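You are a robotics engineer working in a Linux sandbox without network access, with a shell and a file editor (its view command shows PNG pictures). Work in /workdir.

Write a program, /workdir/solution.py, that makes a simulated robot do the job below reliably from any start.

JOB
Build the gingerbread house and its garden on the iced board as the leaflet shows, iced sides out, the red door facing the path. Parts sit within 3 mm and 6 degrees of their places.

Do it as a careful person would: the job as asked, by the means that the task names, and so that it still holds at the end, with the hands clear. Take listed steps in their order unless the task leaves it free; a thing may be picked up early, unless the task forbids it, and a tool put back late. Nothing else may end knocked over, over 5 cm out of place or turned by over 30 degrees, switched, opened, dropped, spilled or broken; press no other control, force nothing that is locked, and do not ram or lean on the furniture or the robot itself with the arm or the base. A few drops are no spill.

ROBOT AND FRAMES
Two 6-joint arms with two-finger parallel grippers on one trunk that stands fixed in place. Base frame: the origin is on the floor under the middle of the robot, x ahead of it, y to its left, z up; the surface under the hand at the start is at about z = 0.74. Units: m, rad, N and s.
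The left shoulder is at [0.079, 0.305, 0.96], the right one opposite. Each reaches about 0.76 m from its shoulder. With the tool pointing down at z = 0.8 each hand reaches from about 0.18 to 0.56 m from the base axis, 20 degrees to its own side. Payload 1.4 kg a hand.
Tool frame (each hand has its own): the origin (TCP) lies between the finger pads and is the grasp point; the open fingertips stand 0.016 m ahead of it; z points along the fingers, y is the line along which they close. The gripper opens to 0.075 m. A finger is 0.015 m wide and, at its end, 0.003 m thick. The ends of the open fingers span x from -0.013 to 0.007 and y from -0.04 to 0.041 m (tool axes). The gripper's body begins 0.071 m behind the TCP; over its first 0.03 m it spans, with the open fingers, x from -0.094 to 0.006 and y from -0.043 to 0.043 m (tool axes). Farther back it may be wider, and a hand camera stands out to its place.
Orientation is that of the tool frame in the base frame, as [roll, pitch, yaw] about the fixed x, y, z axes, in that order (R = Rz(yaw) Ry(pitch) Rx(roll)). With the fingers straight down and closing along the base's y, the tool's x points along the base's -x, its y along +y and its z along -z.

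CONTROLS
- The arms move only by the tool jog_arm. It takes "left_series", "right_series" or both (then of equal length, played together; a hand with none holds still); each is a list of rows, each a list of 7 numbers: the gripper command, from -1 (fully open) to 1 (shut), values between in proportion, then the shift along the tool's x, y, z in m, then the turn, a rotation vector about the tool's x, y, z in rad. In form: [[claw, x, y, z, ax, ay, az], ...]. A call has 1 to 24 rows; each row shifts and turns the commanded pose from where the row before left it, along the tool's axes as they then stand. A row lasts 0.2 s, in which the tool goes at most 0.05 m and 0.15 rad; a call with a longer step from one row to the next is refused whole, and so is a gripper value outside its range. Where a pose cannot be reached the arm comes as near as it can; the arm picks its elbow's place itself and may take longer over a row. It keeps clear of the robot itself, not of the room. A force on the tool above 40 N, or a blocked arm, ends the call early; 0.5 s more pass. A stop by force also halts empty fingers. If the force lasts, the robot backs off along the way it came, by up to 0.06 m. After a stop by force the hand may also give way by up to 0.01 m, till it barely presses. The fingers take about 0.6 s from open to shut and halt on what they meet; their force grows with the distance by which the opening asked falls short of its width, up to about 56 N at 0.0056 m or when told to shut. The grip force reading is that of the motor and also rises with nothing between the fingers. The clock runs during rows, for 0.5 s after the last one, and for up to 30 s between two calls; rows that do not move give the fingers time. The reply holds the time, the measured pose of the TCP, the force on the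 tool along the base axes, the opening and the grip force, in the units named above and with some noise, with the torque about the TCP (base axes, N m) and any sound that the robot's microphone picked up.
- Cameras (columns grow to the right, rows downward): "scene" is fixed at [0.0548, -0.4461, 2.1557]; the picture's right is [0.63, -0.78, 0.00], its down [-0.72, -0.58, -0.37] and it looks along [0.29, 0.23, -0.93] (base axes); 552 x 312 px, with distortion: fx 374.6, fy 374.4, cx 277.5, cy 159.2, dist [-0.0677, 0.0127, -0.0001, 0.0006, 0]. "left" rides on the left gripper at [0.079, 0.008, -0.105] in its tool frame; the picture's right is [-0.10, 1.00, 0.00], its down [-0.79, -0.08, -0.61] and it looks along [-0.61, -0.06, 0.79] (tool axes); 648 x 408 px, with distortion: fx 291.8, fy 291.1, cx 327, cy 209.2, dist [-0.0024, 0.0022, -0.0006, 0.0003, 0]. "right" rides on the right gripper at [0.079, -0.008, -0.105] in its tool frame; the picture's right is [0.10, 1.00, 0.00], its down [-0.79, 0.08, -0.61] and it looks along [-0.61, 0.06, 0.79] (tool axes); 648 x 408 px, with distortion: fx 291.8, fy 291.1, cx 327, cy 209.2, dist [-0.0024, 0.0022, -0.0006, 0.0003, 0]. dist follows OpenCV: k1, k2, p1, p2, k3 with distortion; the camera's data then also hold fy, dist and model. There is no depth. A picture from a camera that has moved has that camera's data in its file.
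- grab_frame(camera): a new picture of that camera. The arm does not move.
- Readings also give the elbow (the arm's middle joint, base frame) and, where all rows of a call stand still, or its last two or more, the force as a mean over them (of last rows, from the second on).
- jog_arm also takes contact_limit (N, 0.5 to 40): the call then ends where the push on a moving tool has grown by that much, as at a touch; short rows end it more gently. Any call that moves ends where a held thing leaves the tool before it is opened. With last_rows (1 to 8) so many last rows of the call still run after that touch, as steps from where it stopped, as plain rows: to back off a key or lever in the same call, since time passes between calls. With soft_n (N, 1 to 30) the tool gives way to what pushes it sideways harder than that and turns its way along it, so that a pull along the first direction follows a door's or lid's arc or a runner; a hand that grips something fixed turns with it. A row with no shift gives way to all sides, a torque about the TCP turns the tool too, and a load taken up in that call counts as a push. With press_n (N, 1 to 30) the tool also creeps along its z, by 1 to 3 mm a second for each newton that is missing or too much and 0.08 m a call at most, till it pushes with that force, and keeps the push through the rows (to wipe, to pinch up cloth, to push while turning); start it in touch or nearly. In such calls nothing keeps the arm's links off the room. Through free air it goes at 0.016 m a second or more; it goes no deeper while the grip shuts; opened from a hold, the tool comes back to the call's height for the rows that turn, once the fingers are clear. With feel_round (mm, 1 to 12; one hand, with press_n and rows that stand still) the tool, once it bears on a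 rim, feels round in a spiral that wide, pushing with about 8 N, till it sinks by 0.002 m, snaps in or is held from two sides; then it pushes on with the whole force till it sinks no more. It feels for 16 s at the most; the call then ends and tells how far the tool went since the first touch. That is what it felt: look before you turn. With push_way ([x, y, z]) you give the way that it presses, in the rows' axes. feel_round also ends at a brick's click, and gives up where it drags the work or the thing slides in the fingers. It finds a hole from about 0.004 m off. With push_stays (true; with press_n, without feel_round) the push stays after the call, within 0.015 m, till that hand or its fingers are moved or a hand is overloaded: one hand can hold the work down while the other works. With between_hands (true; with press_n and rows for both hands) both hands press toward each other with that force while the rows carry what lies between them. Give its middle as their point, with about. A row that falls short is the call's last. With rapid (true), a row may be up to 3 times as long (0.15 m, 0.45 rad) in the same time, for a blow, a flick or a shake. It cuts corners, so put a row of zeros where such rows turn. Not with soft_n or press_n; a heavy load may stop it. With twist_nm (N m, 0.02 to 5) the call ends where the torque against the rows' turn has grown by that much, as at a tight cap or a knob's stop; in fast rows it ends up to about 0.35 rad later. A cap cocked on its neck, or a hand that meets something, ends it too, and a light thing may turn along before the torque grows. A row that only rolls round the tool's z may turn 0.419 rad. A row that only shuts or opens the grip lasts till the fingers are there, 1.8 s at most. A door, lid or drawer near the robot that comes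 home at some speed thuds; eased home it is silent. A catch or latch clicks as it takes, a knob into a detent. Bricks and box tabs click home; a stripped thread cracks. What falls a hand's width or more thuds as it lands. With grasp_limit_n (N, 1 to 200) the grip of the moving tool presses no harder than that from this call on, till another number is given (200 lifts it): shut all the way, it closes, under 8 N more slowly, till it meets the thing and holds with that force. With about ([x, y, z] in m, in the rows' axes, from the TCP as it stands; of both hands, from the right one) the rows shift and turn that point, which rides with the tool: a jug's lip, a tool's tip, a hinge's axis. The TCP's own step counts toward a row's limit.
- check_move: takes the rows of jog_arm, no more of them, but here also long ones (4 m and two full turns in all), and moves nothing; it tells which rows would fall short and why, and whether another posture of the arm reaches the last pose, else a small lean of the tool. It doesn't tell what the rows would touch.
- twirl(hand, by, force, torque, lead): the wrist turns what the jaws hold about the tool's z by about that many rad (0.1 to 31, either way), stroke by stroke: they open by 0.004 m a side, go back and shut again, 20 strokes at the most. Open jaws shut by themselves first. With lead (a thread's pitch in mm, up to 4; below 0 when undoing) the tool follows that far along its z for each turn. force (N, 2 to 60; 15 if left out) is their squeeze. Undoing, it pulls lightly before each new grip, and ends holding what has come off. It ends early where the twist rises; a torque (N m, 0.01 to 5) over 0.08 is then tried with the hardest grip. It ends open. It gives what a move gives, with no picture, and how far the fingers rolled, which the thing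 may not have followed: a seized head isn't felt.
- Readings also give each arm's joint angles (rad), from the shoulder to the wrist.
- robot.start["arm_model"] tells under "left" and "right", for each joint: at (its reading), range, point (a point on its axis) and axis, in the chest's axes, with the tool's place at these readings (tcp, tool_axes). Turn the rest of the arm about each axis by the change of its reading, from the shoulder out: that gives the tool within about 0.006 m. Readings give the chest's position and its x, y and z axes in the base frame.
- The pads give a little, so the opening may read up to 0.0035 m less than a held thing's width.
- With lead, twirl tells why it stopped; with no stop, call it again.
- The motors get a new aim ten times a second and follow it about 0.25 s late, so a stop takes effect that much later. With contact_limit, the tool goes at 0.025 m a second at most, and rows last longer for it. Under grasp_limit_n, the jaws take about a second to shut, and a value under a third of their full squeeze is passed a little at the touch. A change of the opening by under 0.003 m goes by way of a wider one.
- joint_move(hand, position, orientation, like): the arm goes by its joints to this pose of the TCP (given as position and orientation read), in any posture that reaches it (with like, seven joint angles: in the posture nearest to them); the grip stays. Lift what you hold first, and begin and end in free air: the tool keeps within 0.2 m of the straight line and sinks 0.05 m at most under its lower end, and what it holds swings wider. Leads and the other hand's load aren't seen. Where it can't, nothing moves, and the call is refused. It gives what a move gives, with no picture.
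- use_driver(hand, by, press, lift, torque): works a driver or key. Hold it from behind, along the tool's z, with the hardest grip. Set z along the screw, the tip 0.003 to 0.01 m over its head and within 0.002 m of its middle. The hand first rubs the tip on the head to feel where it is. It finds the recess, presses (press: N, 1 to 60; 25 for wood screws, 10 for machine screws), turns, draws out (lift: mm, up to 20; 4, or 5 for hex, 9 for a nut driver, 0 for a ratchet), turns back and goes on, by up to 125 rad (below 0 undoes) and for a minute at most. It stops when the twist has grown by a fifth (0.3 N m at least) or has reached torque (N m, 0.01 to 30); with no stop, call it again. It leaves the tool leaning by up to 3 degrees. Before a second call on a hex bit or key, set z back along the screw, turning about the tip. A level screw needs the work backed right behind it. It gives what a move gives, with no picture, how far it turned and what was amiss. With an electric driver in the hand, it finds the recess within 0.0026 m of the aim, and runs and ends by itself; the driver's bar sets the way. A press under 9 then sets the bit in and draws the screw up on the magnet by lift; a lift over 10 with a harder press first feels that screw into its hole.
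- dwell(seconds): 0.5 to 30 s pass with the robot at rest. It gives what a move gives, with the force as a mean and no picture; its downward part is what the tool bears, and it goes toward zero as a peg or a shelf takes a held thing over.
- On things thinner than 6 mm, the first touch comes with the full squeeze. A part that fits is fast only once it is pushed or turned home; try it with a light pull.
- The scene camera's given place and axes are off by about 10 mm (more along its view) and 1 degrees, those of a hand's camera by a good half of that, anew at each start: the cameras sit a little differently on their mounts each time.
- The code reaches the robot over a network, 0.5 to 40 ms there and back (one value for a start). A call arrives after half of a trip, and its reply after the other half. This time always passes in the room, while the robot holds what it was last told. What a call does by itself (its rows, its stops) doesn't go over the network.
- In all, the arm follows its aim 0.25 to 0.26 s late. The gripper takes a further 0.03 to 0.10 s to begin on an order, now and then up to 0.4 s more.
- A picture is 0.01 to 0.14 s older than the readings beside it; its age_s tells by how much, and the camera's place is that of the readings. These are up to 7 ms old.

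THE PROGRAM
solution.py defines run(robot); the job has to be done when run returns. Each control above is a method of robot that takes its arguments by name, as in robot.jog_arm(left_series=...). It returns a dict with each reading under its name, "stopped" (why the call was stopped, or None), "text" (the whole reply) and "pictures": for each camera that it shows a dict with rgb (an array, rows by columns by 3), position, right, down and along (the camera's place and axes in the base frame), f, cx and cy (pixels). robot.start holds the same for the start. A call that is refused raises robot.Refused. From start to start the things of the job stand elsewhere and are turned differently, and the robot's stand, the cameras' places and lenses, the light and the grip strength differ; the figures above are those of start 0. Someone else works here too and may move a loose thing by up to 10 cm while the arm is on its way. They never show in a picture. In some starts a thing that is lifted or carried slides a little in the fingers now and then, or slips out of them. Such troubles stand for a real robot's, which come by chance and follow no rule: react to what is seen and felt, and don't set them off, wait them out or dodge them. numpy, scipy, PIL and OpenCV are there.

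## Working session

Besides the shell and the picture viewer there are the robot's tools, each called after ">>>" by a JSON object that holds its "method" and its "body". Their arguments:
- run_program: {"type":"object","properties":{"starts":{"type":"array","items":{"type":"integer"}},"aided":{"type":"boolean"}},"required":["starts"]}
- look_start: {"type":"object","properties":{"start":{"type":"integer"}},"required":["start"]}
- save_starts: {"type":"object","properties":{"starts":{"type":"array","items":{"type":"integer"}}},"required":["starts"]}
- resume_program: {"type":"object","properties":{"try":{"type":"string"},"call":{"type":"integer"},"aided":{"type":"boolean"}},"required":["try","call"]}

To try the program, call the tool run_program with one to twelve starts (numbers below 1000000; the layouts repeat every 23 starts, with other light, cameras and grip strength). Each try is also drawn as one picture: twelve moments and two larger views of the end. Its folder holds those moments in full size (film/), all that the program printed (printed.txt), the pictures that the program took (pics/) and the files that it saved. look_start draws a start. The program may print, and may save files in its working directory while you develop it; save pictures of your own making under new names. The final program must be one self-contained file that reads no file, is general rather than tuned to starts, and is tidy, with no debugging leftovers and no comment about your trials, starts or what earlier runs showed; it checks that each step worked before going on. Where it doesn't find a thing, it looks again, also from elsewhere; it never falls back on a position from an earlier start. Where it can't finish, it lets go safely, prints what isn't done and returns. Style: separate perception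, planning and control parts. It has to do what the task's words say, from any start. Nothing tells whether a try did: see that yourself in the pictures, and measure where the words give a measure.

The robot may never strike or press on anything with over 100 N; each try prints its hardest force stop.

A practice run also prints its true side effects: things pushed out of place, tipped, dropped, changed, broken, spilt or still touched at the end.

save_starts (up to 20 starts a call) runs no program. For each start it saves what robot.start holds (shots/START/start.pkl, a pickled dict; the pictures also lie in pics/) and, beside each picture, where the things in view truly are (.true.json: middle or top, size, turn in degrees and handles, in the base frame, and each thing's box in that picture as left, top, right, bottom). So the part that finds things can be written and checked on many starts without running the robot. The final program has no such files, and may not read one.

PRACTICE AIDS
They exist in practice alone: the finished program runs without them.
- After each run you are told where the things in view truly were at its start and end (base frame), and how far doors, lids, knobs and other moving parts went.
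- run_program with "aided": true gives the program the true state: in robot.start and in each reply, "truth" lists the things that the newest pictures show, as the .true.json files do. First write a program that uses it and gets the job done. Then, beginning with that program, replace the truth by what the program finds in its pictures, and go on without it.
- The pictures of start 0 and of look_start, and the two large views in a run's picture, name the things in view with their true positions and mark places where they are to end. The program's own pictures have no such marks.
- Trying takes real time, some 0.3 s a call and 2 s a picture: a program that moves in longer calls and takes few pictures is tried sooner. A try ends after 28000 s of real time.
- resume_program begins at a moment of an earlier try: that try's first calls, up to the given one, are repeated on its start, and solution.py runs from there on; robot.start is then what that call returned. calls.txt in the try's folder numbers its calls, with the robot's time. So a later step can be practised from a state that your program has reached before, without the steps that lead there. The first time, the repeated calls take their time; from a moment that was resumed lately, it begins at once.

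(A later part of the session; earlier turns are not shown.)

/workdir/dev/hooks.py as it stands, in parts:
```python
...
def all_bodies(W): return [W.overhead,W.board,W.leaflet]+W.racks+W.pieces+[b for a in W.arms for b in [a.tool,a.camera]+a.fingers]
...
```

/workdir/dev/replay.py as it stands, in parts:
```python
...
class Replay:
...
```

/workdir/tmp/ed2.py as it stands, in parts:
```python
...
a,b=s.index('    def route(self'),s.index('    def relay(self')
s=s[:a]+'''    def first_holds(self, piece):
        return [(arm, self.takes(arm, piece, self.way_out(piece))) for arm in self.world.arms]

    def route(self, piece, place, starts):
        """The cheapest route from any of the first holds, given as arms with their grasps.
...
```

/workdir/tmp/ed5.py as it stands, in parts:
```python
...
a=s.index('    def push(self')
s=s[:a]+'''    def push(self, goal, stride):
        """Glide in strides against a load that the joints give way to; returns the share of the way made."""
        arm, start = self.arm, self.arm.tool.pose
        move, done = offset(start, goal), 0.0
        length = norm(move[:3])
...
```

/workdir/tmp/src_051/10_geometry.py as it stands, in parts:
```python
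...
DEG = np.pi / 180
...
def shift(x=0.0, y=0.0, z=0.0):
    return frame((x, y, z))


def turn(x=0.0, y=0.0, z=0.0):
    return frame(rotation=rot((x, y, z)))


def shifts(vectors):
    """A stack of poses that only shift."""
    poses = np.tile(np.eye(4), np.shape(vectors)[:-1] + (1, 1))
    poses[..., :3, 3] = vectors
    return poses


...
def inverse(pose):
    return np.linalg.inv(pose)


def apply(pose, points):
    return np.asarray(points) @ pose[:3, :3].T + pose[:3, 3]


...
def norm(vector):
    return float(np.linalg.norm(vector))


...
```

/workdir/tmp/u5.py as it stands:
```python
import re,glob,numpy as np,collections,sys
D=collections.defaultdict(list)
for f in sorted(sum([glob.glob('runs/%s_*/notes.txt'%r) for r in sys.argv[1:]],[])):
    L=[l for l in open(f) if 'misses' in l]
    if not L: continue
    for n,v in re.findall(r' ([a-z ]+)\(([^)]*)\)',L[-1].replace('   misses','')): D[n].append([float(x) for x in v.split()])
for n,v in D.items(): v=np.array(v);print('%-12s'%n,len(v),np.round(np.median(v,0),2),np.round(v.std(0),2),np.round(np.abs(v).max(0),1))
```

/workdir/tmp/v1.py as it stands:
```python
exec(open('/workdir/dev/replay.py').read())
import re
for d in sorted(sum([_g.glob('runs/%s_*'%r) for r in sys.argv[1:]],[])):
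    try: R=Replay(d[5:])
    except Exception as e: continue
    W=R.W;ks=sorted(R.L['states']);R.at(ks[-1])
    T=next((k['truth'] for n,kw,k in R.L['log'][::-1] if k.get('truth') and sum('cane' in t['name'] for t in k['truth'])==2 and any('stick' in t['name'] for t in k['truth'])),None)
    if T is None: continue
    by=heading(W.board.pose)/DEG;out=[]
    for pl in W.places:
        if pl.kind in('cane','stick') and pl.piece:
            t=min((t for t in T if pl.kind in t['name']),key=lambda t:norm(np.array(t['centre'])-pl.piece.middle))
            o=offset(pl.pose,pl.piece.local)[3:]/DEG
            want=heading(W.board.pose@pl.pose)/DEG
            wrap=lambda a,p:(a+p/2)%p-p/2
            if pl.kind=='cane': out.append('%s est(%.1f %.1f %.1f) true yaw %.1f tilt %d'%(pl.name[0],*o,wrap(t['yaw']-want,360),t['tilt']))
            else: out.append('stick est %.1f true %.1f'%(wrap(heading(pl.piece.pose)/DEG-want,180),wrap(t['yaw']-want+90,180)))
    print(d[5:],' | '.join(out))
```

>>> {"method": "run_program", "body": {"starts": [83,84,87,90,91,70,80,85,69,73,75,78], "aided": true}}

```text
start 83: the program ran to its end; ended at 937 s after 609 calls; force stops 0; side effects: none; picture: runs/053_start83/film.png
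truly, at the start (base frame, m): gingerbread door gable middle [0.461, 0.336, 0.806], turned -97.0 degrees; gingerbread window gable middle [0.445, 0.195, 0.806], turned -97.0 degrees; gingerbread side wall middle [0.354, 0.348, 0.775], turned -97.0 degrees; gingerbread side wall middle [0.337, 0.207, 0.775], turned -97.0 degrees; gingerbread roof panel middle [0.407, 0.342, 0.79], turned -97.0 degrees; gingerbread roof panel middle [0.391, 0.201, 0.79], turned -97.0 degrees; peppermint stick middle [0.427, -0.332, 0.771], turned -4.0 degrees; tall gingerbread tree middle [0.383, -0.251, 0.791], turned -94.0 degrees; small gingerbread tree middle [0.378, -0.325, 0.781], turned -94.0 degrees; gingerbread fence middle [0.329, -0.245, 0.769], turned -94.0 degrees; gingerbread fence middle [0.324, -0.323, 0.769], turned -94.0 degrees; candy cane middle [0.319, -0.388, 0.784], turned -94.0 degrees; candy cane middle [0.372, -0.401, 0.784], turned -94.0 degrees; garden piece rack middle [0.376, -0.329, 0.755], turned -94.0 degrees; wall panel rack middle [0.399, 0.272, 0.749], turned -97.0 degrees; iced house board middle [0.505, -0.05, 0.753], turned -90.0 degrees
truly, at the end (base frame, m): gingerbread door gable middle [0.5, -0.049, 0.814], turned -89.0 degrees; gingerbread window gable middle [0.58, -0.05, 0.814], turned 90.0 degrees; gingerbread side wall middle [0.54, -0.091, 0.795], turned 0.0 degrees; gingerbread side wall middle [0.54, -0.008, 0.795], turned -180.0 degrees; gingerbread roof panel middle [0.54, -0.084, 0.845], turned 0.0 degrees; gingerbread roof panel middle [0.539, -0.015, 0.845], turned 180.0 degrees; peppermint stick middle [0.539, -0.05, 0.88], turned -91.0 degrees; tall gingerbread tree middle [0.46, 0.038, 0.799], turned -90.0 degrees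; small gingerbread tree middle [0.46, -0.138, 0.789], turned -90.0 degrees; gingerbread fence middle [0.413, 0.008, 0.777], turned -89.0 degrees; gingerbread fence middle [0.413, -0.108, 0.777], turned -90.0 degrees; candy cane middle [0.45, -0.005, 0.792], turned 90.0 degrees; candy cane middle [0.451, -0.095, 0.792], turned -91.0 degrees; garden piece rack middle [0.374, -0.327, 0.755], turned -93.0 degrees; wall panel rack middle [0.399, 0.272, 0.749], turned -97.0 degrees
   SLID fit26 [ -4   0  -2   0 -74  -2]
 s95(-0.7 -2.4 15.1) p96(-0.2 -2.8 9.0)F3 s98(0.3 -2.0 10.9) p100(0.2 2.1 10.1)F4 s102(0.9 2.0 10.9) p104(3.1 0.4 7.3)F4   SLID fit37 [   2    0    3 
   SLID fit158 [  1   0  -4 -12  -5   3]
== call 609 t=937 real=1070 end; pictures 204
MISSING [] cpu 100

start 84: the program ran to its end; ended at 1238 s after 759 calls; force stops 0; side effects: none; picture: runs/053_start84/film.png
truly, at the start (base frame, m): gingerbread door gable middle [0.431, 0.365, 0.806], turned -82.0 degrees; gingerbread window gable middle [0.452, 0.225, 0.806], turned -82.0 degrees; gingerbread side wall middle [0.325, 0.35, 0.775], turned -82.0 degrees; gingerbread side wall middle [0.345, 0.209, 0.775], turned -82.0 degrees; gingerbread roof panel middle [0.378, 0.357, 0.79], turned -82.0 degrees; gingerbread roof panel middle [0.399, 0.217, 0.79], turned -82.0 degrees; peppermint stick middle [0.52, -0.383, 0.771], turned -3.0 degrees; tall gingerbread tree middle [0.474, -0.302, 0.791], turned -93.0 degrees; small gingerbread tree middle [0.47, -0.376, 0.781], turned -93.0 degrees; gingerbread fence middle [0.421, -0.297, 0.769], turned -93.0 degrees; gingerbread fence middle [0.416, -0.375, 0.769], turned -93.0 degrees; candy cane middle [0.412, -0.44, 0.784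], turned -93.0 degrees; candy cane middle [0.466, -0.453, 0.784], turned -93.0 degrees; wall panel rack middle [0.388, 0.287, 0.749], turned -82.0 degrees; garden piece rack middle [0.468, -0.38, 0.755], turned -93.0 degrees
truly, at the end (base frame, m): gingerbread door gable middle [0.501, -0.049, 0.815], turned -90.0 degrees; gingerbread window gable middle [0.58, -0.05, 0.814], turned 90.0 degrees; gingerbread side wall middle [0.541, -0.008, 0.795], turned -180.0 degrees; gingerbread side wall middle [0.54, -0.091, 0.795], turned 0.0 degrees; gingerbread roof panel middle [0.541, -0.084, 0.845], turned 0.0 degrees; gingerbread roof panel middle [0.54, -0.015, 0.845], turned 180.0 degrees; peppermint stick middle [0.539, -0.05, 0.88], turned 90.0 degrees; tall gingerbread tree middle [0.46, 0.038, 0.799], turned -89.0 degrees; small gingerbread tree middle [0.46, -0.138, 0.789], turned -91.0 degrees; gingerbread fence middle [0.413, 0.008, 0.777], turned -90.0 degrees; gingerbread fence middle [0.413, -0.109, 0.777], turned -90.0 degrees; candy cane middle [0.451, -0.005, 0.792], turned 89.0 degrees; candy cane middle [0.451, -0.095, 0.792], turned -90.0 degrees; wall panel rack middle [0.388, 0.287, 0.749], turned -82.0 degrees; garden piece rack middle [0.469, -0.38, 0.755], turned -93.0 degrees
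   SLID fit13 [ 1  0  0 20 64  3]
 s164(0.5 0.8 34.0 ~0.5) p165(-0.0 1.3 25.4)F4 p166(-0.0 2.1 18.3)F2 p167(-0.8 -0.6 6.8)F1 p168(0.1 -0.5 -1.2)F0   SLID fit48 [ 0  0  7  0 84 -4]
   SLID fit99 [-1  0  3 13 33  8]
   SLID fit108 [   1    0   -5  -14 -133   -1]
   SLID fit117 [  4   0  -1  -7 -77   1]
   SLID fit134 [  1   0  -6   0 -71  -4]
== call 759 t=1238 real=1363 end; pictures 246
MISSING [] cpu 137

start 87: the program ran to its end; ended at 965 s after 610 calls; force stops 0; side effects: none; picture: runs/053_start87/film.png
truly, at the start (base frame, m): gingerbread door gable middle [0.543, 0.357, 0.806], turned -68.0 degrees; gingerbread window gable middle [0.597, 0.225, 0.806], turned -68.0 degrees; gingerbread side wall middle [0.443, 0.316, 0.775], turned -68.0 degrees; gingerbread side wall middle [0.497, 0.184, 0.775], turned -68.0 degrees; gingerbread roof panel middle [0.493, 0.336, 0.79], turned -68.0 degrees; gingerbread roof panel middle [0.547, 0.205, 0.79], turned -68.0 degrees; peppermint stick middle [0.568, -0.37, 0.771], turned -23.0 degrees; tall gingerbread tree middle [0.552, -0.279, 0.791], turned -113.0 degrees; small gingerbread tree middle [0.523, -0.347, 0.781], turned -113.0 degrees; gingerbread fence middle [0.503, -0.256, 0.769], turned -113.0 degrees; gingerbread fence middle [0.473, -0.327, 0.769], turned -113.0 degrees; candy cane middle [0.447, -0.387, 0.784], turned -113.0 degrees; candy cane middle [0.493, -0.417, 0.784], turned -113.0 degrees; wall panel rack middle [0.52, 0.27, 0.749], turned -68.0 degrees; garden piece rack middle [0.52, -0.35, 0.755], turned -113.0 degrees
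truly, at the end (base frame, m): gingerbread door gable middle [0.5, -0.05, 0.814], turned -90.0 degrees; gingerbread window gable middle [0.58, -0.05, 0.814], turned 90.0 degrees; gingerbread side wall middle [0.539, -0.009, 0.795], turned -180.0 degrees; gingerbread side wall middle [0.539, -0.092, 0.795], turned 0.0 degrees; gingerbread roof panel middle [0.539, -0.016, 0.845], turned 180.0 degrees; gingerbread roof panel middle [0.54, -0.084, 0.845], turned 0.0 degrees; peppermint stick middle [0.54, -0.05, 0.88], turned 90.0 degrees; tall gingerbread tree middle [0.46, 0.037, 0.799], turned -88.0 degrees; small gingerbread tree middle [0.46, -0.138, 0.789], turned -90.0 degrees; gingerbread fence middle [0.413, -0.108, 0.777], turned -91.0 degrees; gingerbread fence middle [0.413, 0.008, 0.777], turned -90.0 degrees; candy cane middle [0.451, -0.005, 0.792], turned 89.0 degrees; candy cane middle [0.451, -0.095, 0.792], turned -91.0 degrees
   SLID fit121 [-1  0  2 14 87 10]
 s482(-0.4 -2.1 17.2) p483(-1.9 -0.3 10.9)F5 s485(-1.1 -1.4 11.0) p487(-6.3 0.5 7.4)F2   SLID fit141 [   2    0    2   -3 -102   -9]
== call 610 t=965 real=1125 end; pictures 206
MISSING [] cpu 105

start 90: the program ran to its end; ended at 953 s after 590 calls; force stops 0; side effects: none; picture: runs/053_start90/film.png
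truly, at the start (base frame, m): gingerbread door gable middle [0.443, 0.328, 0.806], turned -109.0 degrees; gingerbread window gable middle [0.396, 0.194, 0.806], turned -109.0 degrees; gingerbread side wall middle [0.341, 0.364, 0.775], turned -109.0 degrees; gingerbread side wall middle [0.294, 0.23, 0.775], turned -109.0 degrees; gingerbread roof panel middle [0.392, 0.346, 0.79], turned -109.0 degrees; gingerbread roof panel middle [0.345, 0.212, 0.79], turned -109.0 degrees; peppermint stick middle [0.547, -0.378, 0.771], turned -31.0 degrees; tall gingerbread tree middle [0.544, -0.286, 0.791], turned -121.0 degrees; small gingerbread tree middle [0.506, -0.349, 0.781], turned -121.0 degrees; gingerbread fence middle [0.499, -0.256, 0.769], turned -121.0 degrees; gingerbread fence middle [0.459, -0.323, 0.769], turned -121.0 degrees; candy cane middle [0.426, -0.379, 0.784], turned -121.0 degrees; candy cane middle [0.467, -0.415, 0.784], turned -121.0 degrees; wall panel rack middle [0.368, 0.279, 0.749], turned -109.0 degrees; iced house board middle [0.505, -0.05, 0.753], turned -90.0 degrees; garden piece rack middle [0.502, -0.352, 0.755], turned -121.0 degrees
truly, at the end (base frame, m): gingerbread door gable middle [0.5, -0.05, 0.815], turned -91.0 degrees; gingerbread window gable middle [0.58, -0.05, 0.815], turned 89.0 degrees; gingerbread side wall middle [0.539, -0.093, 0.795], turned 0.0 degrees; gingerbread side wall middle [0.541, -0.008, 0.795], turned -180.0 degrees; gingerbread roof panel middle [0.54, -0.084, 0.845], turned 0.0 degrees; gingerbread roof panel middle [0.54, -0.016, 0.845], turned 180.0 degrees; peppermint stick middle [0.54, -0.05, 0.88], turned -93.0 degrees; tall gingerbread tree middle [0.46, 0.038, 0.799], turned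 -90.0 degrees; small gingerbread tree middle [0.46, -0.137, 0.789], turned -91.0 degrees; gingerbread fence middle [0.413, -0.108, 0.777], turned -90.0 degrees; gingerbread fence middle [0.413, 0.008, 0.777], turned -90.0 degrees; candy cane middle [0.451, -0.005, 0.792], turned 89.0 degrees; candy cane middle [0.451, -0.095, 0.792], turned -91.0 degrees; wall panel rack middle [0.368, 0.279, 0.749], turned -109.0 degrees; garden piece rack middle [0.504, -0.352, 0.755], turned -121.0 degrees
   SLID fit86 [ -1  -1   1 -67  -2  42]
== call 590 t=953 real=1023 end; pictures 185
MISSING [] cpu 95

start 91: the program ran to its end; ended at 1066 s after 686 calls; force stops 0; side effects: none; picture: runs/053_start91/film.png
truly, at the start (base frame, m): gingerbread door gable middle [0.453, 0.333, 0.806], turned -78.0 degrees; gingerbread window gable middle [0.483, 0.194, 0.806], turned -78.0 degrees; gingerbread side wall middle [0.348, 0.31, 0.775], turned -78.0 degrees; gingerbread side wall middle [0.378, 0.171, 0.775], turned -78.0 degrees; gingerbread roof panel middle [0.401, 0.322, 0.79], turned -78.0 degrees; gingerbread roof panel middle [0.431, 0.183, 0.79], turned -78.0 degrees; peppermint stick middle [0.581, -0.426, 0.771], turned -24.0 degrees; tall gingerbread tree middle [0.568, -0.334, 0.791], turned -114.0 degrees; small gingerbread tree middle [0.537, -0.402, 0.781], turned -114.0 degrees; gingerbread fence middle [0.519, -0.31, 0.769], turned -114.0 degrees; gingerbread fence middle [0.487, -0.382, 0.769], turned -114.0 degrees; candy cane middle [0.46, -0.441, 0.784], turned -114.0 degrees; candy cane middle [0.506, -0.472, 0.784], turned -114.0 degrees; wall panel rack middle [0.416, 0.252, 0.749], turned -78.0 degrees; garden piece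 rack middle [0.534, -0.405, 0.755], turned -114.0 degrees
truly, at the end (base frame, m): gingerbread door gable middle [0.501, -0.099, 0.815], turned -90.0 degrees; gingerbread window gable middle [0.58, -0.1, 0.814], turned 90.0 degrees; gingerbread side wall middle [0.541, -0.142, 0.795], turned 0.0 degrees; gingerbread side wall middle [0.541, -0.058, 0.795], turned -180.0 degrees; gingerbread roof panel middle [0.539, -0.134, 0.845], turned -1.0 degrees; gingerbread roof panel middle [0.541, -0.065, 0.845], turned 179.0 degrees; peppermint stick middle [0.54, -0.1, 0.88], turned 90.0 degrees; tall gingerbread tree middle [0.46, -0.012, 0.799], turned -90.0 degrees; small gingerbread tree middle [0.46, -0.189, 0.789], turned -91.0 degrees; gingerbread fence middle [0.413, -0.158, 0.777], turned -90.0 degrees; gingerbread fence middle [0.413, -0.042, 0.777], turned -91.0 degrees; candy cane middle [0.451, -0.055, 0.792], turned 89.0 degrees; candy cane middle [0.451, -0.145, 0.792], turned -91.0 degrees; wall panel rack middle [0.415, 0.252, 0.749], turned -78.0 degrees
 s104(-1.4 -5.5 11.9) p105(10.5 -2.9 8.3 ~1.1)F4   SLID fit26 [   2    0    4  -16 -105    8]
Trying again: the right hand does not get round the wall.
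   SLID fit95 [  0  -1   1 -69  -7  48]
Trying again: the right hand does not get round the tall tree.
Trying again: the right hand does not get round the tall tree.
== call 686 t=1066 real=1152 end; pictures 214
MISSING [] cpu 112

start 70: the program ran to its end; ended at 1363 s after 882 calls; force stops 0; side effects: none; picture: runs/053_start70/film.png
truly, at the start (base frame, m): gingerbread door gable middle [0.607, 0.392, 0.806], turned -76.0 degrees; gingerbread window gable middle [0.642, 0.254, 0.806], turned -76.0 degrees; gingerbread side wall middle [0.502, 0.365, 0.775], turned -76.0 degrees; gingerbread side wall middle [0.537, 0.228, 0.775], turned -76.0 degrees; gingerbread roof panel middle [0.554, 0.379, 0.79], turned -76.0 degrees; gingerbread roof panel middle [0.59, 0.241, 0.79], turned -76.0 degrees; peppermint stick middle [0.582, -0.381, 0.771], turned 4.0 degrees; tall gingerbread tree middle [0.527, -0.306, 0.791], turned -86.0 degrees; small gingerbread tree middle [0.532, -0.38, 0.781], turned -86.0 degrees; gingerbread fence middle [0.473, -0.308, 0.769], turned -86.0 degrees; gingerbread fence middle [0.478, -0.385, 0.769], turned -86.0 degrees; candy cane middle [0.482, -0.45, 0.784], turned -86.0 degrees; candy cane middle [0.537, -0.457, 0.784], turned -86.0 degrees; wall panel rack middle [0.572, 0.31, 0.749], turned -76.0 degrees; garden piece rack middle [0.53, -0.384, 0.755], turned -86.0 degrees
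truly, at the end (base frame, m): gingerbread door gable middle [0.5, -0.05, 0.814], turned -90.0 degrees; gingerbread window gable middle [0.58, -0.05, 0.814], turned 90.0 degrees; gingerbread side wall middle [0.54, -0.009, 0.795], turned -180.0 degrees; gingerbread side wall middle [0.539, -0.092, 0.795], turned 0.0 degrees; gingerbread roof panel middle [0.54, -0.016, 0.845], turned 180.0 degrees; gingerbread roof panel middle [0.539, -0.084, 0.845], turned 0.0 degrees; peppermint stick middle [0.541, -0.05, 0.88], turned 89.0 degrees; tall gingerbread tree middle [0.46, 0.039, 0.799], turned -91.0 degrees; small gingerbread tree middle [0.46, -0.138, 0.789], turned -91.0 degrees; gingerbread fence middle [0.413, 0.008, 0.777], turned -90.0 degrees; gingerbread fence middle [0.413, -0.108, 0.777], turned -90.0 degrees; candy cane middle [0.451, -0.005, 0.792], turned 89.0 degrees; candy cane middle [0.451, -0.095, 0.792], turned -91.0 degrees
   SLID fit139 [-2  0  3 15  8 23]
   SLID fit142 [  0   0   2  75  -7 -14]
== call 882 t=1363 real=1529 end; pictures 283
MISSING [] cpu 157

start 80: the program ran to its end; ended at 1290 s after 775 calls; force stops 0; side effects: none; picture: runs/053_start80/film.png
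truly, at the start (base frame, m): gingerbread door gable middle [0.551, 0.471, 0.806], turned -89.0 degrees; gingerbread window gable middle [0.553, 0.329, 0.806], turned -89.0 degrees; gingerbread side wall middle [0.443, 0.47, 0.775], turned -89.0 degrees; gingerbread side wall middle [0.445, 0.328, 0.775], turned -89.0 degrees; gingerbread roof panel middle [0.497, 0.47, 0.79], turned -89.0 degrees; gingerbread roof panel middle [0.499, 0.328, 0.79], turned -89.0 degrees; peppermint stick middle [0.545, -0.267, 0.771], turned 9.0 degrees; tall gingerbread tree middle [0.483, -0.198, 0.791], turned -81.0 degrees; small gingerbread tree middle [0.495, -0.271, 0.781], turned -81.0 degrees; gingerbread fence middle [0.429, -0.205, 0.769], turned -81.0 degrees; gingerbread fence middle [0.442, -0.282, 0.769], turned -81.0 degrees; candy cane middle [0.453, -0.346, 0.784], turned -81.0 degrees; candy cane middle [0.508, -0.347, 0.784], turned -81.0 degrees; wall panel rack middle [0.498, 0.399, 0.749], turned -89.0 degrees; garden piece rack middle [0.494, -0.275, 0.755], turned -81.0 degrees
truly, at the end (base frame, m): gingerbread door gable middle [0.5, 0.05, 0.815], turned -90.0 degrees; gingerbread window gable middle [0.579, 0.05, 0.815], turned 90.0 degrees; gingerbread side wall middle [0.539, 0.092, 0.795], turned 180.0 degrees; gingerbread side wall middle [0.54, 0.008, 0.795], turned 0.0 degrees; gingerbread roof panel middle [0.54, 0.015, 0.845], turned 0.0 degrees; gingerbread roof panel middle [0.539, 0.084, 0.845], turned -180.0 degrees; peppermint stick middle [0.541, 0.05, 0.88], turned 87.0 degrees; tall gingerbread tree middle [0.46, 0.138, 0.799], turned -90.0 degrees; small gingerbread tree middle [0.46, -0.037, 0.789], turned -91.0 degrees; gingerbread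 fence middle [0.413, 0.107, 0.777], turned -90.0 degrees; gingerbread fence middle [0.413, -0.008, 0.777], turned -90.0 degrees; candy cane middle [0.451, 0.095, 0.792], turned 90.0 degrees; candy cane middle [0.451, 0.005, 0.792], turned -91.0 degrees; garden piece rack middle [0.494, -0.275, 0.755], turned -81.0 degrees; wall panel rack middle [0.498, 0.399, 0.749], turned -89.0 degrees
   SLID fit92 [ -1   1   1  66   2 -67]
   TRACK FAILED    fit176 N 549l 550r: tall tree 153/0.61, left finger 150/0.92, left finger 46/0.63, right finger 80/0.82, right finger 113/0.58 | ri
   SLID fit212 [ -8  -1   4   6 123  44]
   TRACK FAILED    fit238 N 620r 621l: tall tree 65/0.63, right finger 78/1.00, right finger 137/0.78, left finger 49/0.94, left finger 50/0.64 | tall
   SLID fit239 [  0   0  -7  -5 -94 -14]
 s636(-4.8 5.5 24.4) p637(-6.4 -1.9 8.2)F4 p638(-6.0 -1.6 0.3)F1   SLID fit249 [  2   0   3   6 -83  22]
== call 775 t=1290 real=1451 end; pictures 241
MISSING [] cpu 149

start 85: the program ran to its end; ended at 1594 s after 936 calls; force stops 0; side effects: none; picture: runs/053_start85/film.png
truly, at the start (base frame, m): gingerbread door gable middle [0.564, 0.227, 0.806], turned -113.0 degrees; gingerbread window gable middle [0.509, 0.096, 0.806], turned -113.0 degrees; gingerbread side wall middle [0.465, 0.269, 0.775], turned -113.0 degrees; gingerbread side wall middle [0.41, 0.138, 0.775], turned -113.0 degrees; gingerbread roof panel middle [0.515, 0.248, 0.79], turned -113.0 degrees; gingerbread roof panel middle [0.46, 0.117, 0.79], turned -113.0 degrees; peppermint stick middle [0.553, -0.478, 0.771], turned 3.0 degrees; tall gingerbread tree middle [0.499, -0.403, 0.791], turned -87.0 degrees; small gingerbread tree middle [0.502, -0.477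, 0.781], turned -87.0 degrees; gingerbread fence middle [0.445, -0.403, 0.769], turned -87.0 degrees; gingerbread fence middle [0.449, -0.481, 0.769], turned -87.0 degrees; candy cane middle [0.452, -0.546, 0.784], turned -87.0 degrees; candy cane middle [0.506, -0.553, 0.784], turned -87.0 degrees; wall panel rack middle [0.487, 0.182, 0.749], turned -113.0 degrees; garden piece rack middle [0.501, -0.481, 0.755], turned -87.0 degrees
truly, at the end (base frame, m): gingerbread door gable middle [0.55, -0.15, 0.814], turned -89.0 degrees; gingerbread window gable middle [0.63, -0.15, 0.814], turned 91.0 degrees; gingerbread side wall middle [0.591, -0.192, 0.795], turned 0.0 degrees; gingerbread side wall middle [0.589, -0.109, 0.795], turned 180.0 degrees; gingerbread roof panel middle [0.591, -0.185, 0.845], turned 0.0 degrees; gingerbread roof panel middle [0.59, -0.116, 0.845], turned 180.0 degrees; peppermint stick middle [0.591, -0.15, 0.88], turned -90.0 degrees; tall gingerbread tree middle [0.51, -0.062, 0.799], turned -89.0 degrees; small gingerbread tree middle [0.51, -0.238, 0.789], turned -90.0 degrees; gingerbread fence middle [0.463, -0.092, 0.777], turned -90.0 degrees; gingerbread fence middle [0.463, -0.208, 0.777], turned -90.0 degrees; candy cane middle [0.501, -0.105, 0.792], turned 89.0 degrees; candy cane middle [0.501, -0.195, 0.792], turned -91.0 degrees
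Trying again: the left hand does not see the window gable.
   SLID fit16 [ 3  0 -1 10 50  5]
   SLID fit42 [ 5 -1  4 -2 17  5]
   SLID fit52 [   2    0   -3    4 -128    6]
   SLID fit61 [   1    0    2    4 -237    5]
   SLID fit95 [  3   0  -1 -22  36   6]
Trying again: the right hand does not get round the cane.
Trying again: the right hand does not get round the cane.
   SLID fit297 [ -3   0 -14  11   4  27]
== call 936 t=1594 real=1640 end; pictures 271
MISSING [] cpu 177

start 69: the program ran to its end; ended at 1138 s after 710 calls; force stops 0; side effects: none; picture: runs/053_start69/film.png
truly, at the start (base frame, m): gingerbread door gable middle [0.61, 0.251, 0.806], turned -103.0 degrees; gingerbread window gable middle [0.579, 0.113, 0.806], turned -103.0 degrees; gingerbread side wall middle [0.504, 0.275, 0.775], turned -103.0 degrees; gingerbread side wall middle [0.473, 0.136, 0.775], turned -103.0 degrees; gingerbread roof panel middle [0.557, 0.263, 0.79], turned -103.0 degrees; gingerbread roof panel middle [0.526, 0.124, 0.79], turned -103.0 degrees; peppermint stick middle [0.432, -0.462, 0.771], turned -14.0 degrees; tall gingerbread tree middle [0.403, -0.374, 0.791], turned -104.0 degrees; small gingerbread tree middle [0.385, -0.446, 0.781], turned -104.0 degrees; gingerbread fence middle [0.351, -0.359, 0.769], turned -104.0 degrees; gingerbread fence middle [0.332, -0.434, 0.769], turned -104.0 degrees; candy cane middle [0.316, -0.497, 0.784], turned -104.0 degrees; candy cane middle [0.366, -0.52, 0.784], turned -104.0 degrees; garden piece rack middle [0.382, -0.449, 0.755], turned -104.0 degrees; wall panel rack middle [0.541, 0.194, 0.749], turned -103.0 degrees; iced house board middle [0.505, -0.15, 0.753], turned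 -90.0 degrees
truly, at the end (base frame, m): gingerbread door gable middle [0.5, -0.15, 0.815], turned -90.0 degrees; gingerbread window gable middle [0.58, -0.15, 0.814], turned 90.0 degrees; gingerbread side wall middle [0.541, -0.192, 0.795], turned 0.0 degrees; gingerbread side wall middle [0.541, -0.108, 0.795], turned -180.0 degrees; gingerbread roof panel middle [0.541, -0.184, 0.845], turned 0.0 degrees; gingerbread roof panel middle [0.54, -0.116, 0.845], turned 180.0 degrees; peppermint stick middle [0.542, -0.15, 0.88], turned 89.0 degrees; tall gingerbread tree middle [0.46, -0.062, 0.799], turned -90.0 degrees; small gingerbread tree middle [0.46, -0.238, 0.789], turned -91.0 degrees; gingerbread fence middle [0.413, -0.092, 0.777], turned -90.0 degrees; gingerbread fence middle [0.413, -0.207, 0.777], turned -91.0 degrees; candy cane middle [0.451, -0.105, 0.792], turned 90.0 degrees; candy cane middle [0.451, -0.195, 0.792], turned -91.0 degrees; garden piece rack middle [0.384, -0.449, 0.755], turned -104.0 degrees
   SLID fit24 [ -1   0   8 -11   2  14]
   SLID fit70 [ -2   0   4   4 -14   5]
Trying again: the right hand does not get round the roof.
== call 710 t=1138 real=1250 end; pictures 228
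MISSING [] cpu 123

start 73: the program ran to its end; ended at 1289 s after 829 calls; force stops 0; side effects: none; picture: runs/053_start73/film.png
truly, at the start (base frame, m): gingerbread door gable middle [0.609, 0.23, 0.806], turned -96.0 degrees; gingerbread window gable middle [0.594, 0.089, 0.806], turned -96.0 degrees; gingerbread side wall middle [0.502, 0.242, 0.775], turned -96.0 degrees; gingerbread side wall middle [0.486, 0.1, 0.775], turned -96.0 degrees; gingerbread roof panel middle [0.556, 0.236, 0.79], turned -96.0 degrees; gingerbread roof panel middle [0.54, 0.094, 0.79], turned -96.0 degrees; peppermint stick middle [0.418, -0.443, 0.771], turned 21.0 degrees; tall gingerbread tree middle [0.343, -0.388, 0.791], turned -69.0 degrees; small gingerbread tree middle [0.37, -0.457, 0.781], turned -69.0 degrees; gingerbread fence middle [0.292, -0.406, 0.769], turned -69.0 degrees; gingerbread fence middle [0.321, -0.479, 0.769], turned -69.0 degrees; candy cane middle [0.344, -0.539, 0.784], turned -69.0 degrees; candy cane middle [0.398, -0.529, 0.784], turned -69.0 degrees; garden piece rack middle [0.37, -0.462, 0.755], turned -69.0 degrees; wall panel rack middle [0.548, 0.165, 0.749], turned -96.0 degrees; iced house board middle [0.505, -0.15, 0.753], turned -90.0 degrees
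truly, at the end (base frame, m): gingerbread door gable middle [0.5, -0.15, 0.814], turned -90.0 degrees; gingerbread window gable middle [0.58, -0.149, 0.814], turned 90.0 degrees; gingerbread side wall middle [0.54, -0.191, 0.795], turned 0.0 degrees; gingerbread side wall middle [0.54, -0.108, 0.795], turned -180.0 degrees; gingerbread roof panel middle [0.541, -0.184, 0.845], turned 0.0 degrees; gingerbread roof panel middle [0.54, -0.115, 0.845], turned -180.0 degrees; peppermint stick middle [0.541, -0.149, 0.88], turned 92.0 degrees; tall gingerbread tree middle [0.46, -0.061, 0.799], turned -90.0 degrees; small gingerbread tree middle [0.46, -0.238, 0.789], turned -91.0 degrees; gingerbread fence middle [0.413, -0.093, 0.777], turned -90.0 degrees; gingerbread fence middle [0.413, -0.208, 0.777], turned -91.0 degrees; candy cane middle [0.451, -0.105, 0.792], turned 89.0 degrees; candy cane middle [0.451, -0.195, 0.792], turned -90.0 degrees; garden piece rack middle [0.369, -0.462, 0.755], turned -68.0 degrees
Trying again: the right hand does not get round the window gable.
   SLID fit47 [ -1   0   0   0 -79  -3]
Trying again: the right hand does not get round the wall.
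   SLID fit105 [ -1   0   0  -5 215   4]
Trying again: the right hand does not get round the stick.
   SLID fit184 [-1  0  4 17 39 11]
   SLID fit209 [-2  0  2  1 15 -2]
   SLID fit235 [  0  -1 -12  -6 293  23]
== call 829 t=1289 real=1413 end; pictures 262
MISSING [] cpu 160

start 75: the program ran to its end; ended at 1165 s after 745 calls; force stops 0; side effects: none; picture: runs/053_start75/film.png
truly, at the start (base frame, m): gingerbread door gable middle [0.592, 0.418, 0.806], turned -70.0 degrees; gingerbread window gable middle [0.641, 0.285, 0.806], turned -70.0 degrees; gingerbread side wall middle [0.491, 0.381, 0.775], turned -70.0 degrees; gingerbread side wall middle [0.54, 0.248, 0.775], turned -70.0 degrees; gingerbread roof panel middle [0.542, 0.4, 0.79], turned -70.0 degrees; gingerbread roof panel middle [0.591, 0.267, 0.79], turned -70.0 degrees; peppermint stick middle [0.548, -0.343, 0.771], turned -26.0 degrees; tall gingerbread tree middle [0.537, -0.251, 0.791], turned -116.0 degrees; small gingerbread tree middle [0.504, -0.318, 0.781], turned -116.0 degrees; gingerbread fence middle [0.489, -0.226, 0.769], turned -116.0 degrees; gingerbread fence middle [0.455, -0.296, 0.769], turned -116.0 degrees; candy cane middle [0.427, -0.355, 0.784], turned -116.0 degrees; candy cane middle [0.471, -0.387, 0.784], turned -116.0 degrees; garden piece rack middle [0.501, -0.321, 0.755], turned -116.0 degrees; wall panel rack middle [0.566, 0.333, 0.749], turned -70.0 degrees
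truly, at the end (base frame, m): gingerbread door gable middle [0.5, 0.0, 0.815], turned -89.0 degrees; gingerbread window gable middle [0.58, 0.0, 0.814], turned 90.0 degrees; gingerbread side wall middle [0.54, -0.041, 0.795], turned 0.0 degrees; gingerbread side wall middle [0.539, 0.042, 0.795], turned -180.0 degrees; gingerbread roof panel middle [0.54, 0.034, 0.845], turned -180.0 degrees; gingerbread roof panel middle [0.54, -0.034, 0.845], turned 0.0 degrees; peppermint stick middle [0.539, 0.0, 0.88], turned 90.0 degrees; tall gingerbread tree middle [0.46, 0.088, 0.799], turned -91.0 degrees; small gingerbread tree middle [0.46, -0.087, 0.789], turned -91.0 degrees; gingerbread fence middle [0.413, -0.058, 0.777], turned -90.0 degrees; candy cane middle [0.451, 0.045, 0.792], turned 89.0 degrees; candy cane middle [0.451, -0.045, 0.792], turned -91.0 degrees; garden piece rack middle [0.499, -0.32, 0.755], turned -115.0 degrees
   SLID fit44 [  1   0   5 -20  28   3]
 s218(-0.3 -1.0 36.7) p219(-1.5 -1.9 19.6)F2 p220(-0.4 -0.7 7.7)F1 p221(-0.5 -0.7 -0.9)F3   TRACK FAILED    fit87 N 222l 223r: wall 49/0.24, board 651
   SLID fit130 [ -1  -1   0 -54  13  40]
   SLID fit155 [-3  0  2 15 61  9]
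== call 745 t=1165 real=1283 end; pictures 238
MISSING [] cpu 127

start 78: the program ran to its end; ended at 1133 s after 717 calls; force stops 0; side effects: none; picture: runs/053_start78/film.png
truly, at the start (base frame, m): gingerbread door gable middle [0.639, 0.426, 0.806], turned -80.0 degrees; gingerbread window gable middle [0.663, 0.286, 0.806], turned -80.0 degrees; gingerbread side wall middle [0.532, 0.407, 0.775], turned -80.0 degrees; gingerbread side wall middle [0.557, 0.268, 0.775], turned -80.0 degrees; gingerbread roof panel middle [0.586, 0.417, 0.79], turned -80.0 degrees; gingerbread roof panel middle [0.61, 0.277, 0.79], turned -80.0 degrees; peppermint stick middle [0.534, -0.298, 0.771], turned 14.0 degrees; tall gingerbread tree middle [0.467, -0.234, 0.791], turned -76.0 degrees; small gingerbread tree middle [0.484, -0.306, 0.781], turned -76.0 degrees; gingerbread fence middle [0.414, -0.245, 0.769], turned -76.0 degrees; gingerbread fence middle [0.432, -0.321, 0.769], turned -76.0 degrees; candy cane middle [0.447, -0.384, 0.784], turned -76.0 degrees; candy cane middle [0.502, -0.381, 0.784], turned -76.0 degrees; garden piece rack middle [0.483, -0.31, 0.755], turned -76.0 degrees; wall panel rack middle [0.598, 0.347, 0.749], turned -80.0 degrees
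truly, at the end (base frame, m): gingerbread door gable middle [0.5, 0.0, 0.815], turned -90.0 degrees; gingerbread window gable middle [0.58, -0.001, 0.814], turned 90.0 degrees; gingerbread side wall middle [0.54, 0.041, 0.795], turned 180.0 degrees; gingerbread side wall middle [0.54, -0.043, 0.795], turned 0.0 degrees; gingerbread roof panel middle [0.54, 0.034, 0.845], turned 179.0 degrees; gingerbread roof panel middle [0.541, -0.034, 0.845], turned -1.0 degrees; peppermint stick middle [0.54, 0.0, 0.88], turned 89.0 degrees; tall gingerbread tree middle [0.46, 0.088, 0.799], turned -89.0 degrees; small gingerbread tree middle [0.46, -0.088, 0.789], turned -91.0 degrees; gingerbread fence middle [0.413, 0.057, 0.777], turned -90.0 degrees; gingerbread fence middle [0.413, -0.058, 0.777], turned -90.0 degrees; candy cane middle [0.45, 0.045, 0.792], turned 90.0 degrees; candy cane middle [0.451, -0.045, 0.792], turned -91.0 degrees; garden piece rack middle [0.482, -0.31, 0.755], turned -76.0 degrees
   SLID fit31 [ 1  0  3 -3 -2  2]
   SLID fit66 [ 0  0  0  1 89  4]
   SLID fit98 [ -1   2   1 158  -5 -86]
   SLID fit159 [ -2   0  -3  -5  38 -12]
== call 717 t=1133 real=1212 end; pictures 218
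MISSING [] cpu 122
```

```bash
cd /workdir; ls shots | tr '\n' ' '; python3 - <<'E'
import json,glob
f=glob.glob('shots/3/pics/*.true.json')[0];d=json.load(open(f));print({k:(v if k!='things' else len(v)) for k,v in d.items()});print(d['things'][0])
E
ls tmp/*leaf* 2>/dev/null; python3 tmp/u5.py 053; python3 tmp/v1.py 053 | cut -c1-150
```

```text
0 1 10 11 12 13 14 15 16 17 18 19 2 20 21 22 3 4 5 6 7 8 9 {'time_s': 0.0, 'things': 15}
{'name': 'gingerbread door gable', 'centre': [0.532, 0.384, 0.806], 'size': [0.116, 0.007, 0.119], 'yaw': -108.0, 'tilt': 0, 'foot_top_z': [0.747, 0.866], 'box': [136, 140, 174, 156]}
back gable   12 [-0.05 -0.45 -0.05] [0.41 0.38 0.27] [0.9 1.3 0.5]
front gable  12 [ 0.   -0.05 -0.1 ] [0.37 0.24 0.11] [0.9 0.4 0.3]
left wall    12 [ 0.2   0.25 -0.3 ] [0.33 0.67 0.24] [1.1 1.2 0.7]
right wall   12 [-0.9   0.45 -0.2 ] [0.77 0.65 0.33] [2.2 1.1 1.2]
left roof    12 [-0.95  0.05 -0.2 ] [0.28 0.57 0.14] [1.5 1.  0.5]
right roof   12 [ 1.25  0.4  -0.3 ] [0.28 0.63 0.14] [1.6 1.2 0.5]
ridge        12 [ 0.1  0.5 -0.7] [0.28 0.86 0.25] [0.6 1.6 1.2]
left cane    12 [-1.    0.2  -0.95] [0.15 0.38 0.28] [1.3 0.7 1.2]
right cane   12 [ 1.3  -0.05 -0.8 ] [0.1  0.18 0.12] [1.5 0.3 0.9]
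left tree    12 [-0.1   0.05 -0.4 ] [0.37 0.24 0.2 ] [0.8 0.5 0.6]
right tree   12 [-0.45  0.15  0.  ] [0.37 0.32 0.28] [0.9 0.7 0.6]
left fence   12 [0.25 0.   0.6 ] [0.43 0.21 0.17] [0.8 0.4 0.8]
right fence  12 [-0.15  0.    0.65] [0.28 0.21 0.13] [0.6 0.4 0.9]
053_start69 stick est 0.3 true -0.6 | l est(0.2 2.8 0.9) true yaw 0.4 tilt 2 | r est(0.3 2.2 -0.7) true yaw -0.6 tilt 2
053_start70 stick est -0.1 true -1.4 | l est(0.3 2.9 -0.2) true yaw -1.4 tilt 2 | r est(-0.5 2.4 -0.7) true yaw -1.4 tilt 2
053_start73 stick est 0.4 true 2.5 | l est(-0.1 2.9 -0.2) true yaw -0.5 tilt 2 | r est(-0.2 2.3 -0.8) true yaw 0.5 tilt 2
053_start75 stick est 0.3 true 0.0 | l est(0.0 2.6 0.1) true yaw -1.0 tilt 2 | r est(-0.2 2.2 -0.7) true yaw -1.0 tilt 2
053_start78 stick est -0.6 true -1.3 | l est(-0.8 2.7 1.1) true yaw -0.3 tilt 2 | r est(0.0 2.2 -0.5) true yaw -1.3 tilt 2
053_start80 stick est 0.1 true -2.8 | l est(-0.1 2.4 0.6) true yaw 0.2 tilt 2 | r est(-0.2 2.1 -0.5) true yaw -0.8 tilt 2
053_start83 stick est -0.1 true -1.0 | l est(-1.0 2.5 0.6) true yaw 0.0 tilt 2 | r est(-0.2 2.2 -1.7) true yaw -1.0 tilt 2
053_start84 stick est 0.2 true -0.2 | l est(0.5 2.9 -0.0) true yaw -1.2 tilt 2 | r est(-0.6 2.5 -0.6) true yaw -0.2 tilt 2
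053_start85 stick est -0.1 true -0.9 | l est(0.2 2.8 -0.2) true yaw -1.9 tilt 2 | r est(-0.3 2.1 -1.1) true yaw -1.9 tilt 2
053_start87 stick est -0.2 true 0.3 | l est(0.3 2.8 -0.4) true yaw -0.7 tilt 2 | r est(-0.2 2.1 -0.7) true yaw -0.7 tilt 2
053_start90 stick est 0.0 true -3.0 | l est(0.0 2.7 -0.0) true yaw -1.0 tilt 2 | r est(-0.4 2.2 -0.6) true yaw -1.0 tilt 2
053_start91 stick est -0.2 true -0.2 | l est(0.2 2.6 0.3) true yaw -1.2 tilt 2 | r est(0.1 2.1 -1.6) true yaw -1.2 tilt 2
```

View /workdir/runs/053_start84/film.png

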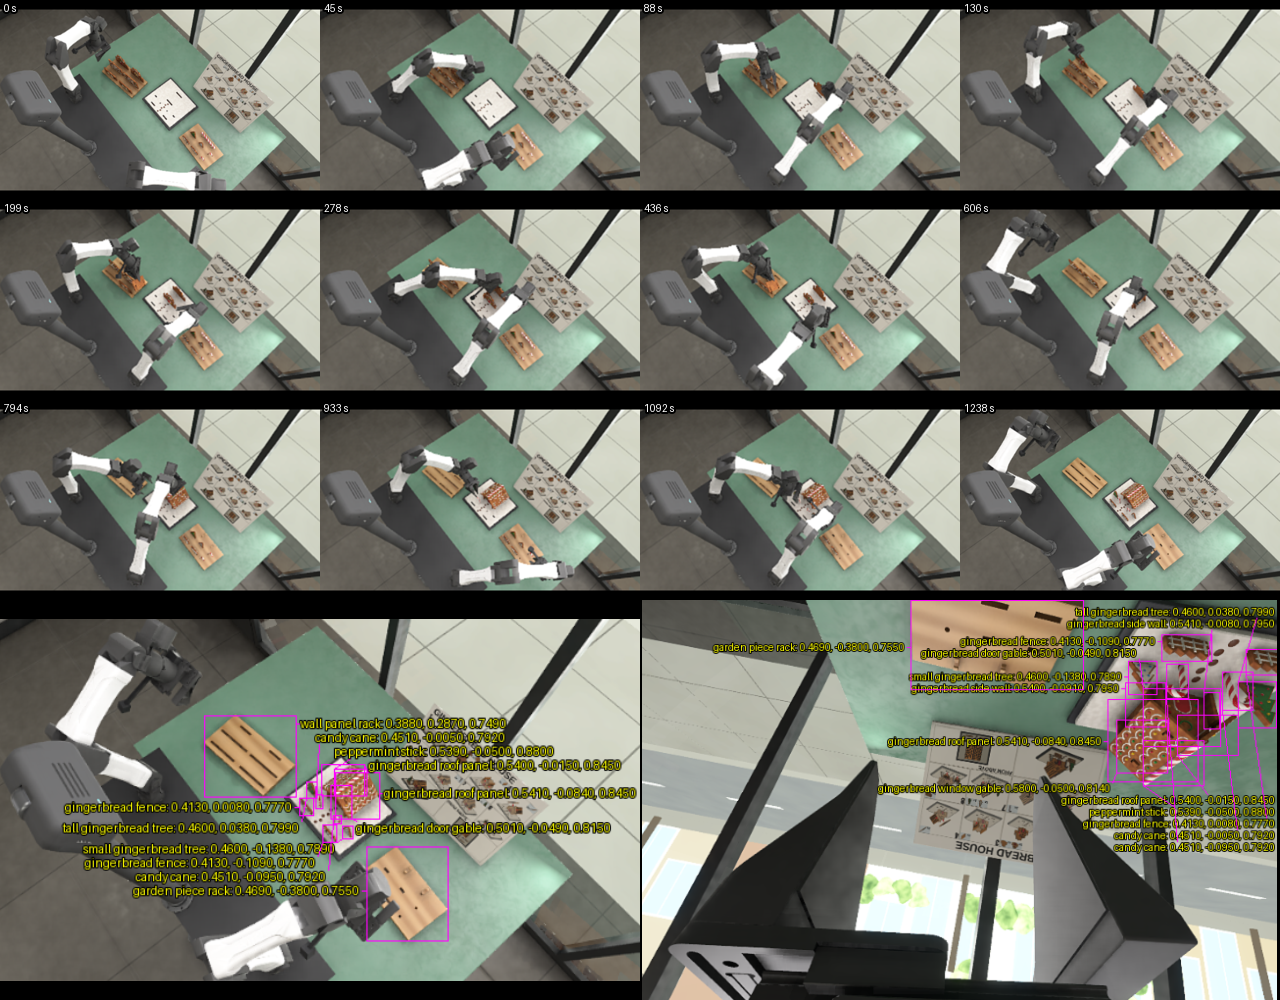

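```bash
cd /workdir && cat > tmp/v4.py <<'E'
exec(open('/workdir/dev/replay.py').read())
out={}
for d in sorted(_g.glob('runs/053_*')+_g.glob('runs/051_*')+_g.glob('runs/049_*'))[::-1]:
    n=int(d.split('start')[1])%23
    if n in out: continue
    R=Replay(d[5:]);W=R.W
    t=next((t for _,_,k in R.L['log'] for t in (k.get('truth') or []) if 'leaflet' in t['name']),None)
    if t is None: continue
    P=shifts(np.array(t['centre']))@turn(z=t['yaw']*DEG)@turn(x=-27*DEG)@shift(z=-0.146,y=-0.002)
    gx,gz=np.meshgrid(np.linspace(-.22,.22,880),np.linspace(.31,-.02,660));G=np.stack([gx,0*gx,gz],-1)
    best=[]
    for i,f in enumerate(R.L['fits']):
        for c,cam in f['views']:
            if c==0 or cam=='scene': continue
            L=all_bodies(W);b=f['state']['bodies'];a=W.arms[cam=='right']
            C=b[L.index(a.tool)][0]@b[L.index(a.camera)][0]
            q=apply(inverse(C)@P,G[::40,::40].reshape(-1,3));u=q[:,:2]/q[:,2:]*291.5+(327,209)
            ok=(q[:,2]>0)&(u[:,0]>0)&(u[:,0]<648)&(u[:,1]>0)&(u[:,1]<408)&~((u[:,1]>230)&(abs(u[:,0]-327)<260))
            cos=abs((P[:3,3]+.14*P[:3,2]-C[:3,3])@P[:3,1])
            best.append((ok.mean()**2*cos/np.linalg.norm(q,axis=1).mean()**3,c,C))
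    best.sort(key=lambda x:-x[0]);ims=[]
    for s,c,C in best[:1]:
        I=cv2.imread(R.P[c]);q=apply(inverse(C)@P,G.reshape(-1,3));u=(q[:,:2]/q[:,2:]*291.5+(327,209)).reshape(660,880,2).astype(np.float32)
        ims.append(cv2.remap(I,u[...,0],u[...,1],cv2.INTER_CUBIC))
    out[n]=ims[0];print(n,d[5:],c,round(s,1),end=' | ')
pickle.dump(out,open('tmp/leaf.pkl','wb'))
E
python3 tmp/v4.py; python3 - <<'E'
import pickle,cv2,numpy as np
o=pickle.load(open('/workdir/tmp/leaf.pkl','rb'));K=sorted(o)
ims=[cv2.putText(cv2.resize(o[k],(320,240),interpolation=cv2.INTER_AREA),str(k),(3,18),0,.7,(0,0,255),2) for k in K]
ims+=[0*ims[0]]*(-len(ims)%5)
cv2.imwrite('/workdir/tmp/a.png',np.vstack([np.hstack(ims[i:i+5]) for i in range(0,len(ims),5)]))
E
```

```text
22 053_start91 216 2.2 | 21 053_start90 165 2.5 | 18 053_start87 286 2.4 | 16 053_start85 90 2.7 | 15 053_start84 529 1.8 | 14 053_start83 191 2.6 | 11 053_start80 335 2.5 | 9 053_start78 76 2.0 | 6 053_start75 479 1.7 | 4 053_start73 309 2.7 | 1 053_start70 252 2.7 | 0 053_start69 287 2.7 | 8 051_start8 256 2.5 | 7 051_start7 59 3.3 | 5 051_start5 319 2.3 | 3 051_start3 62 3.1 | 2 051_start2 246 2.5 | 19 051_start19 227 2.4 | 17 051_start17 121 2.5 | 13 051_start13 237 2.7 | 12 051_start12 385 1.3 | 20 049_start43 614 1.9 | 10 049_start33 267 1.9 | 
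```

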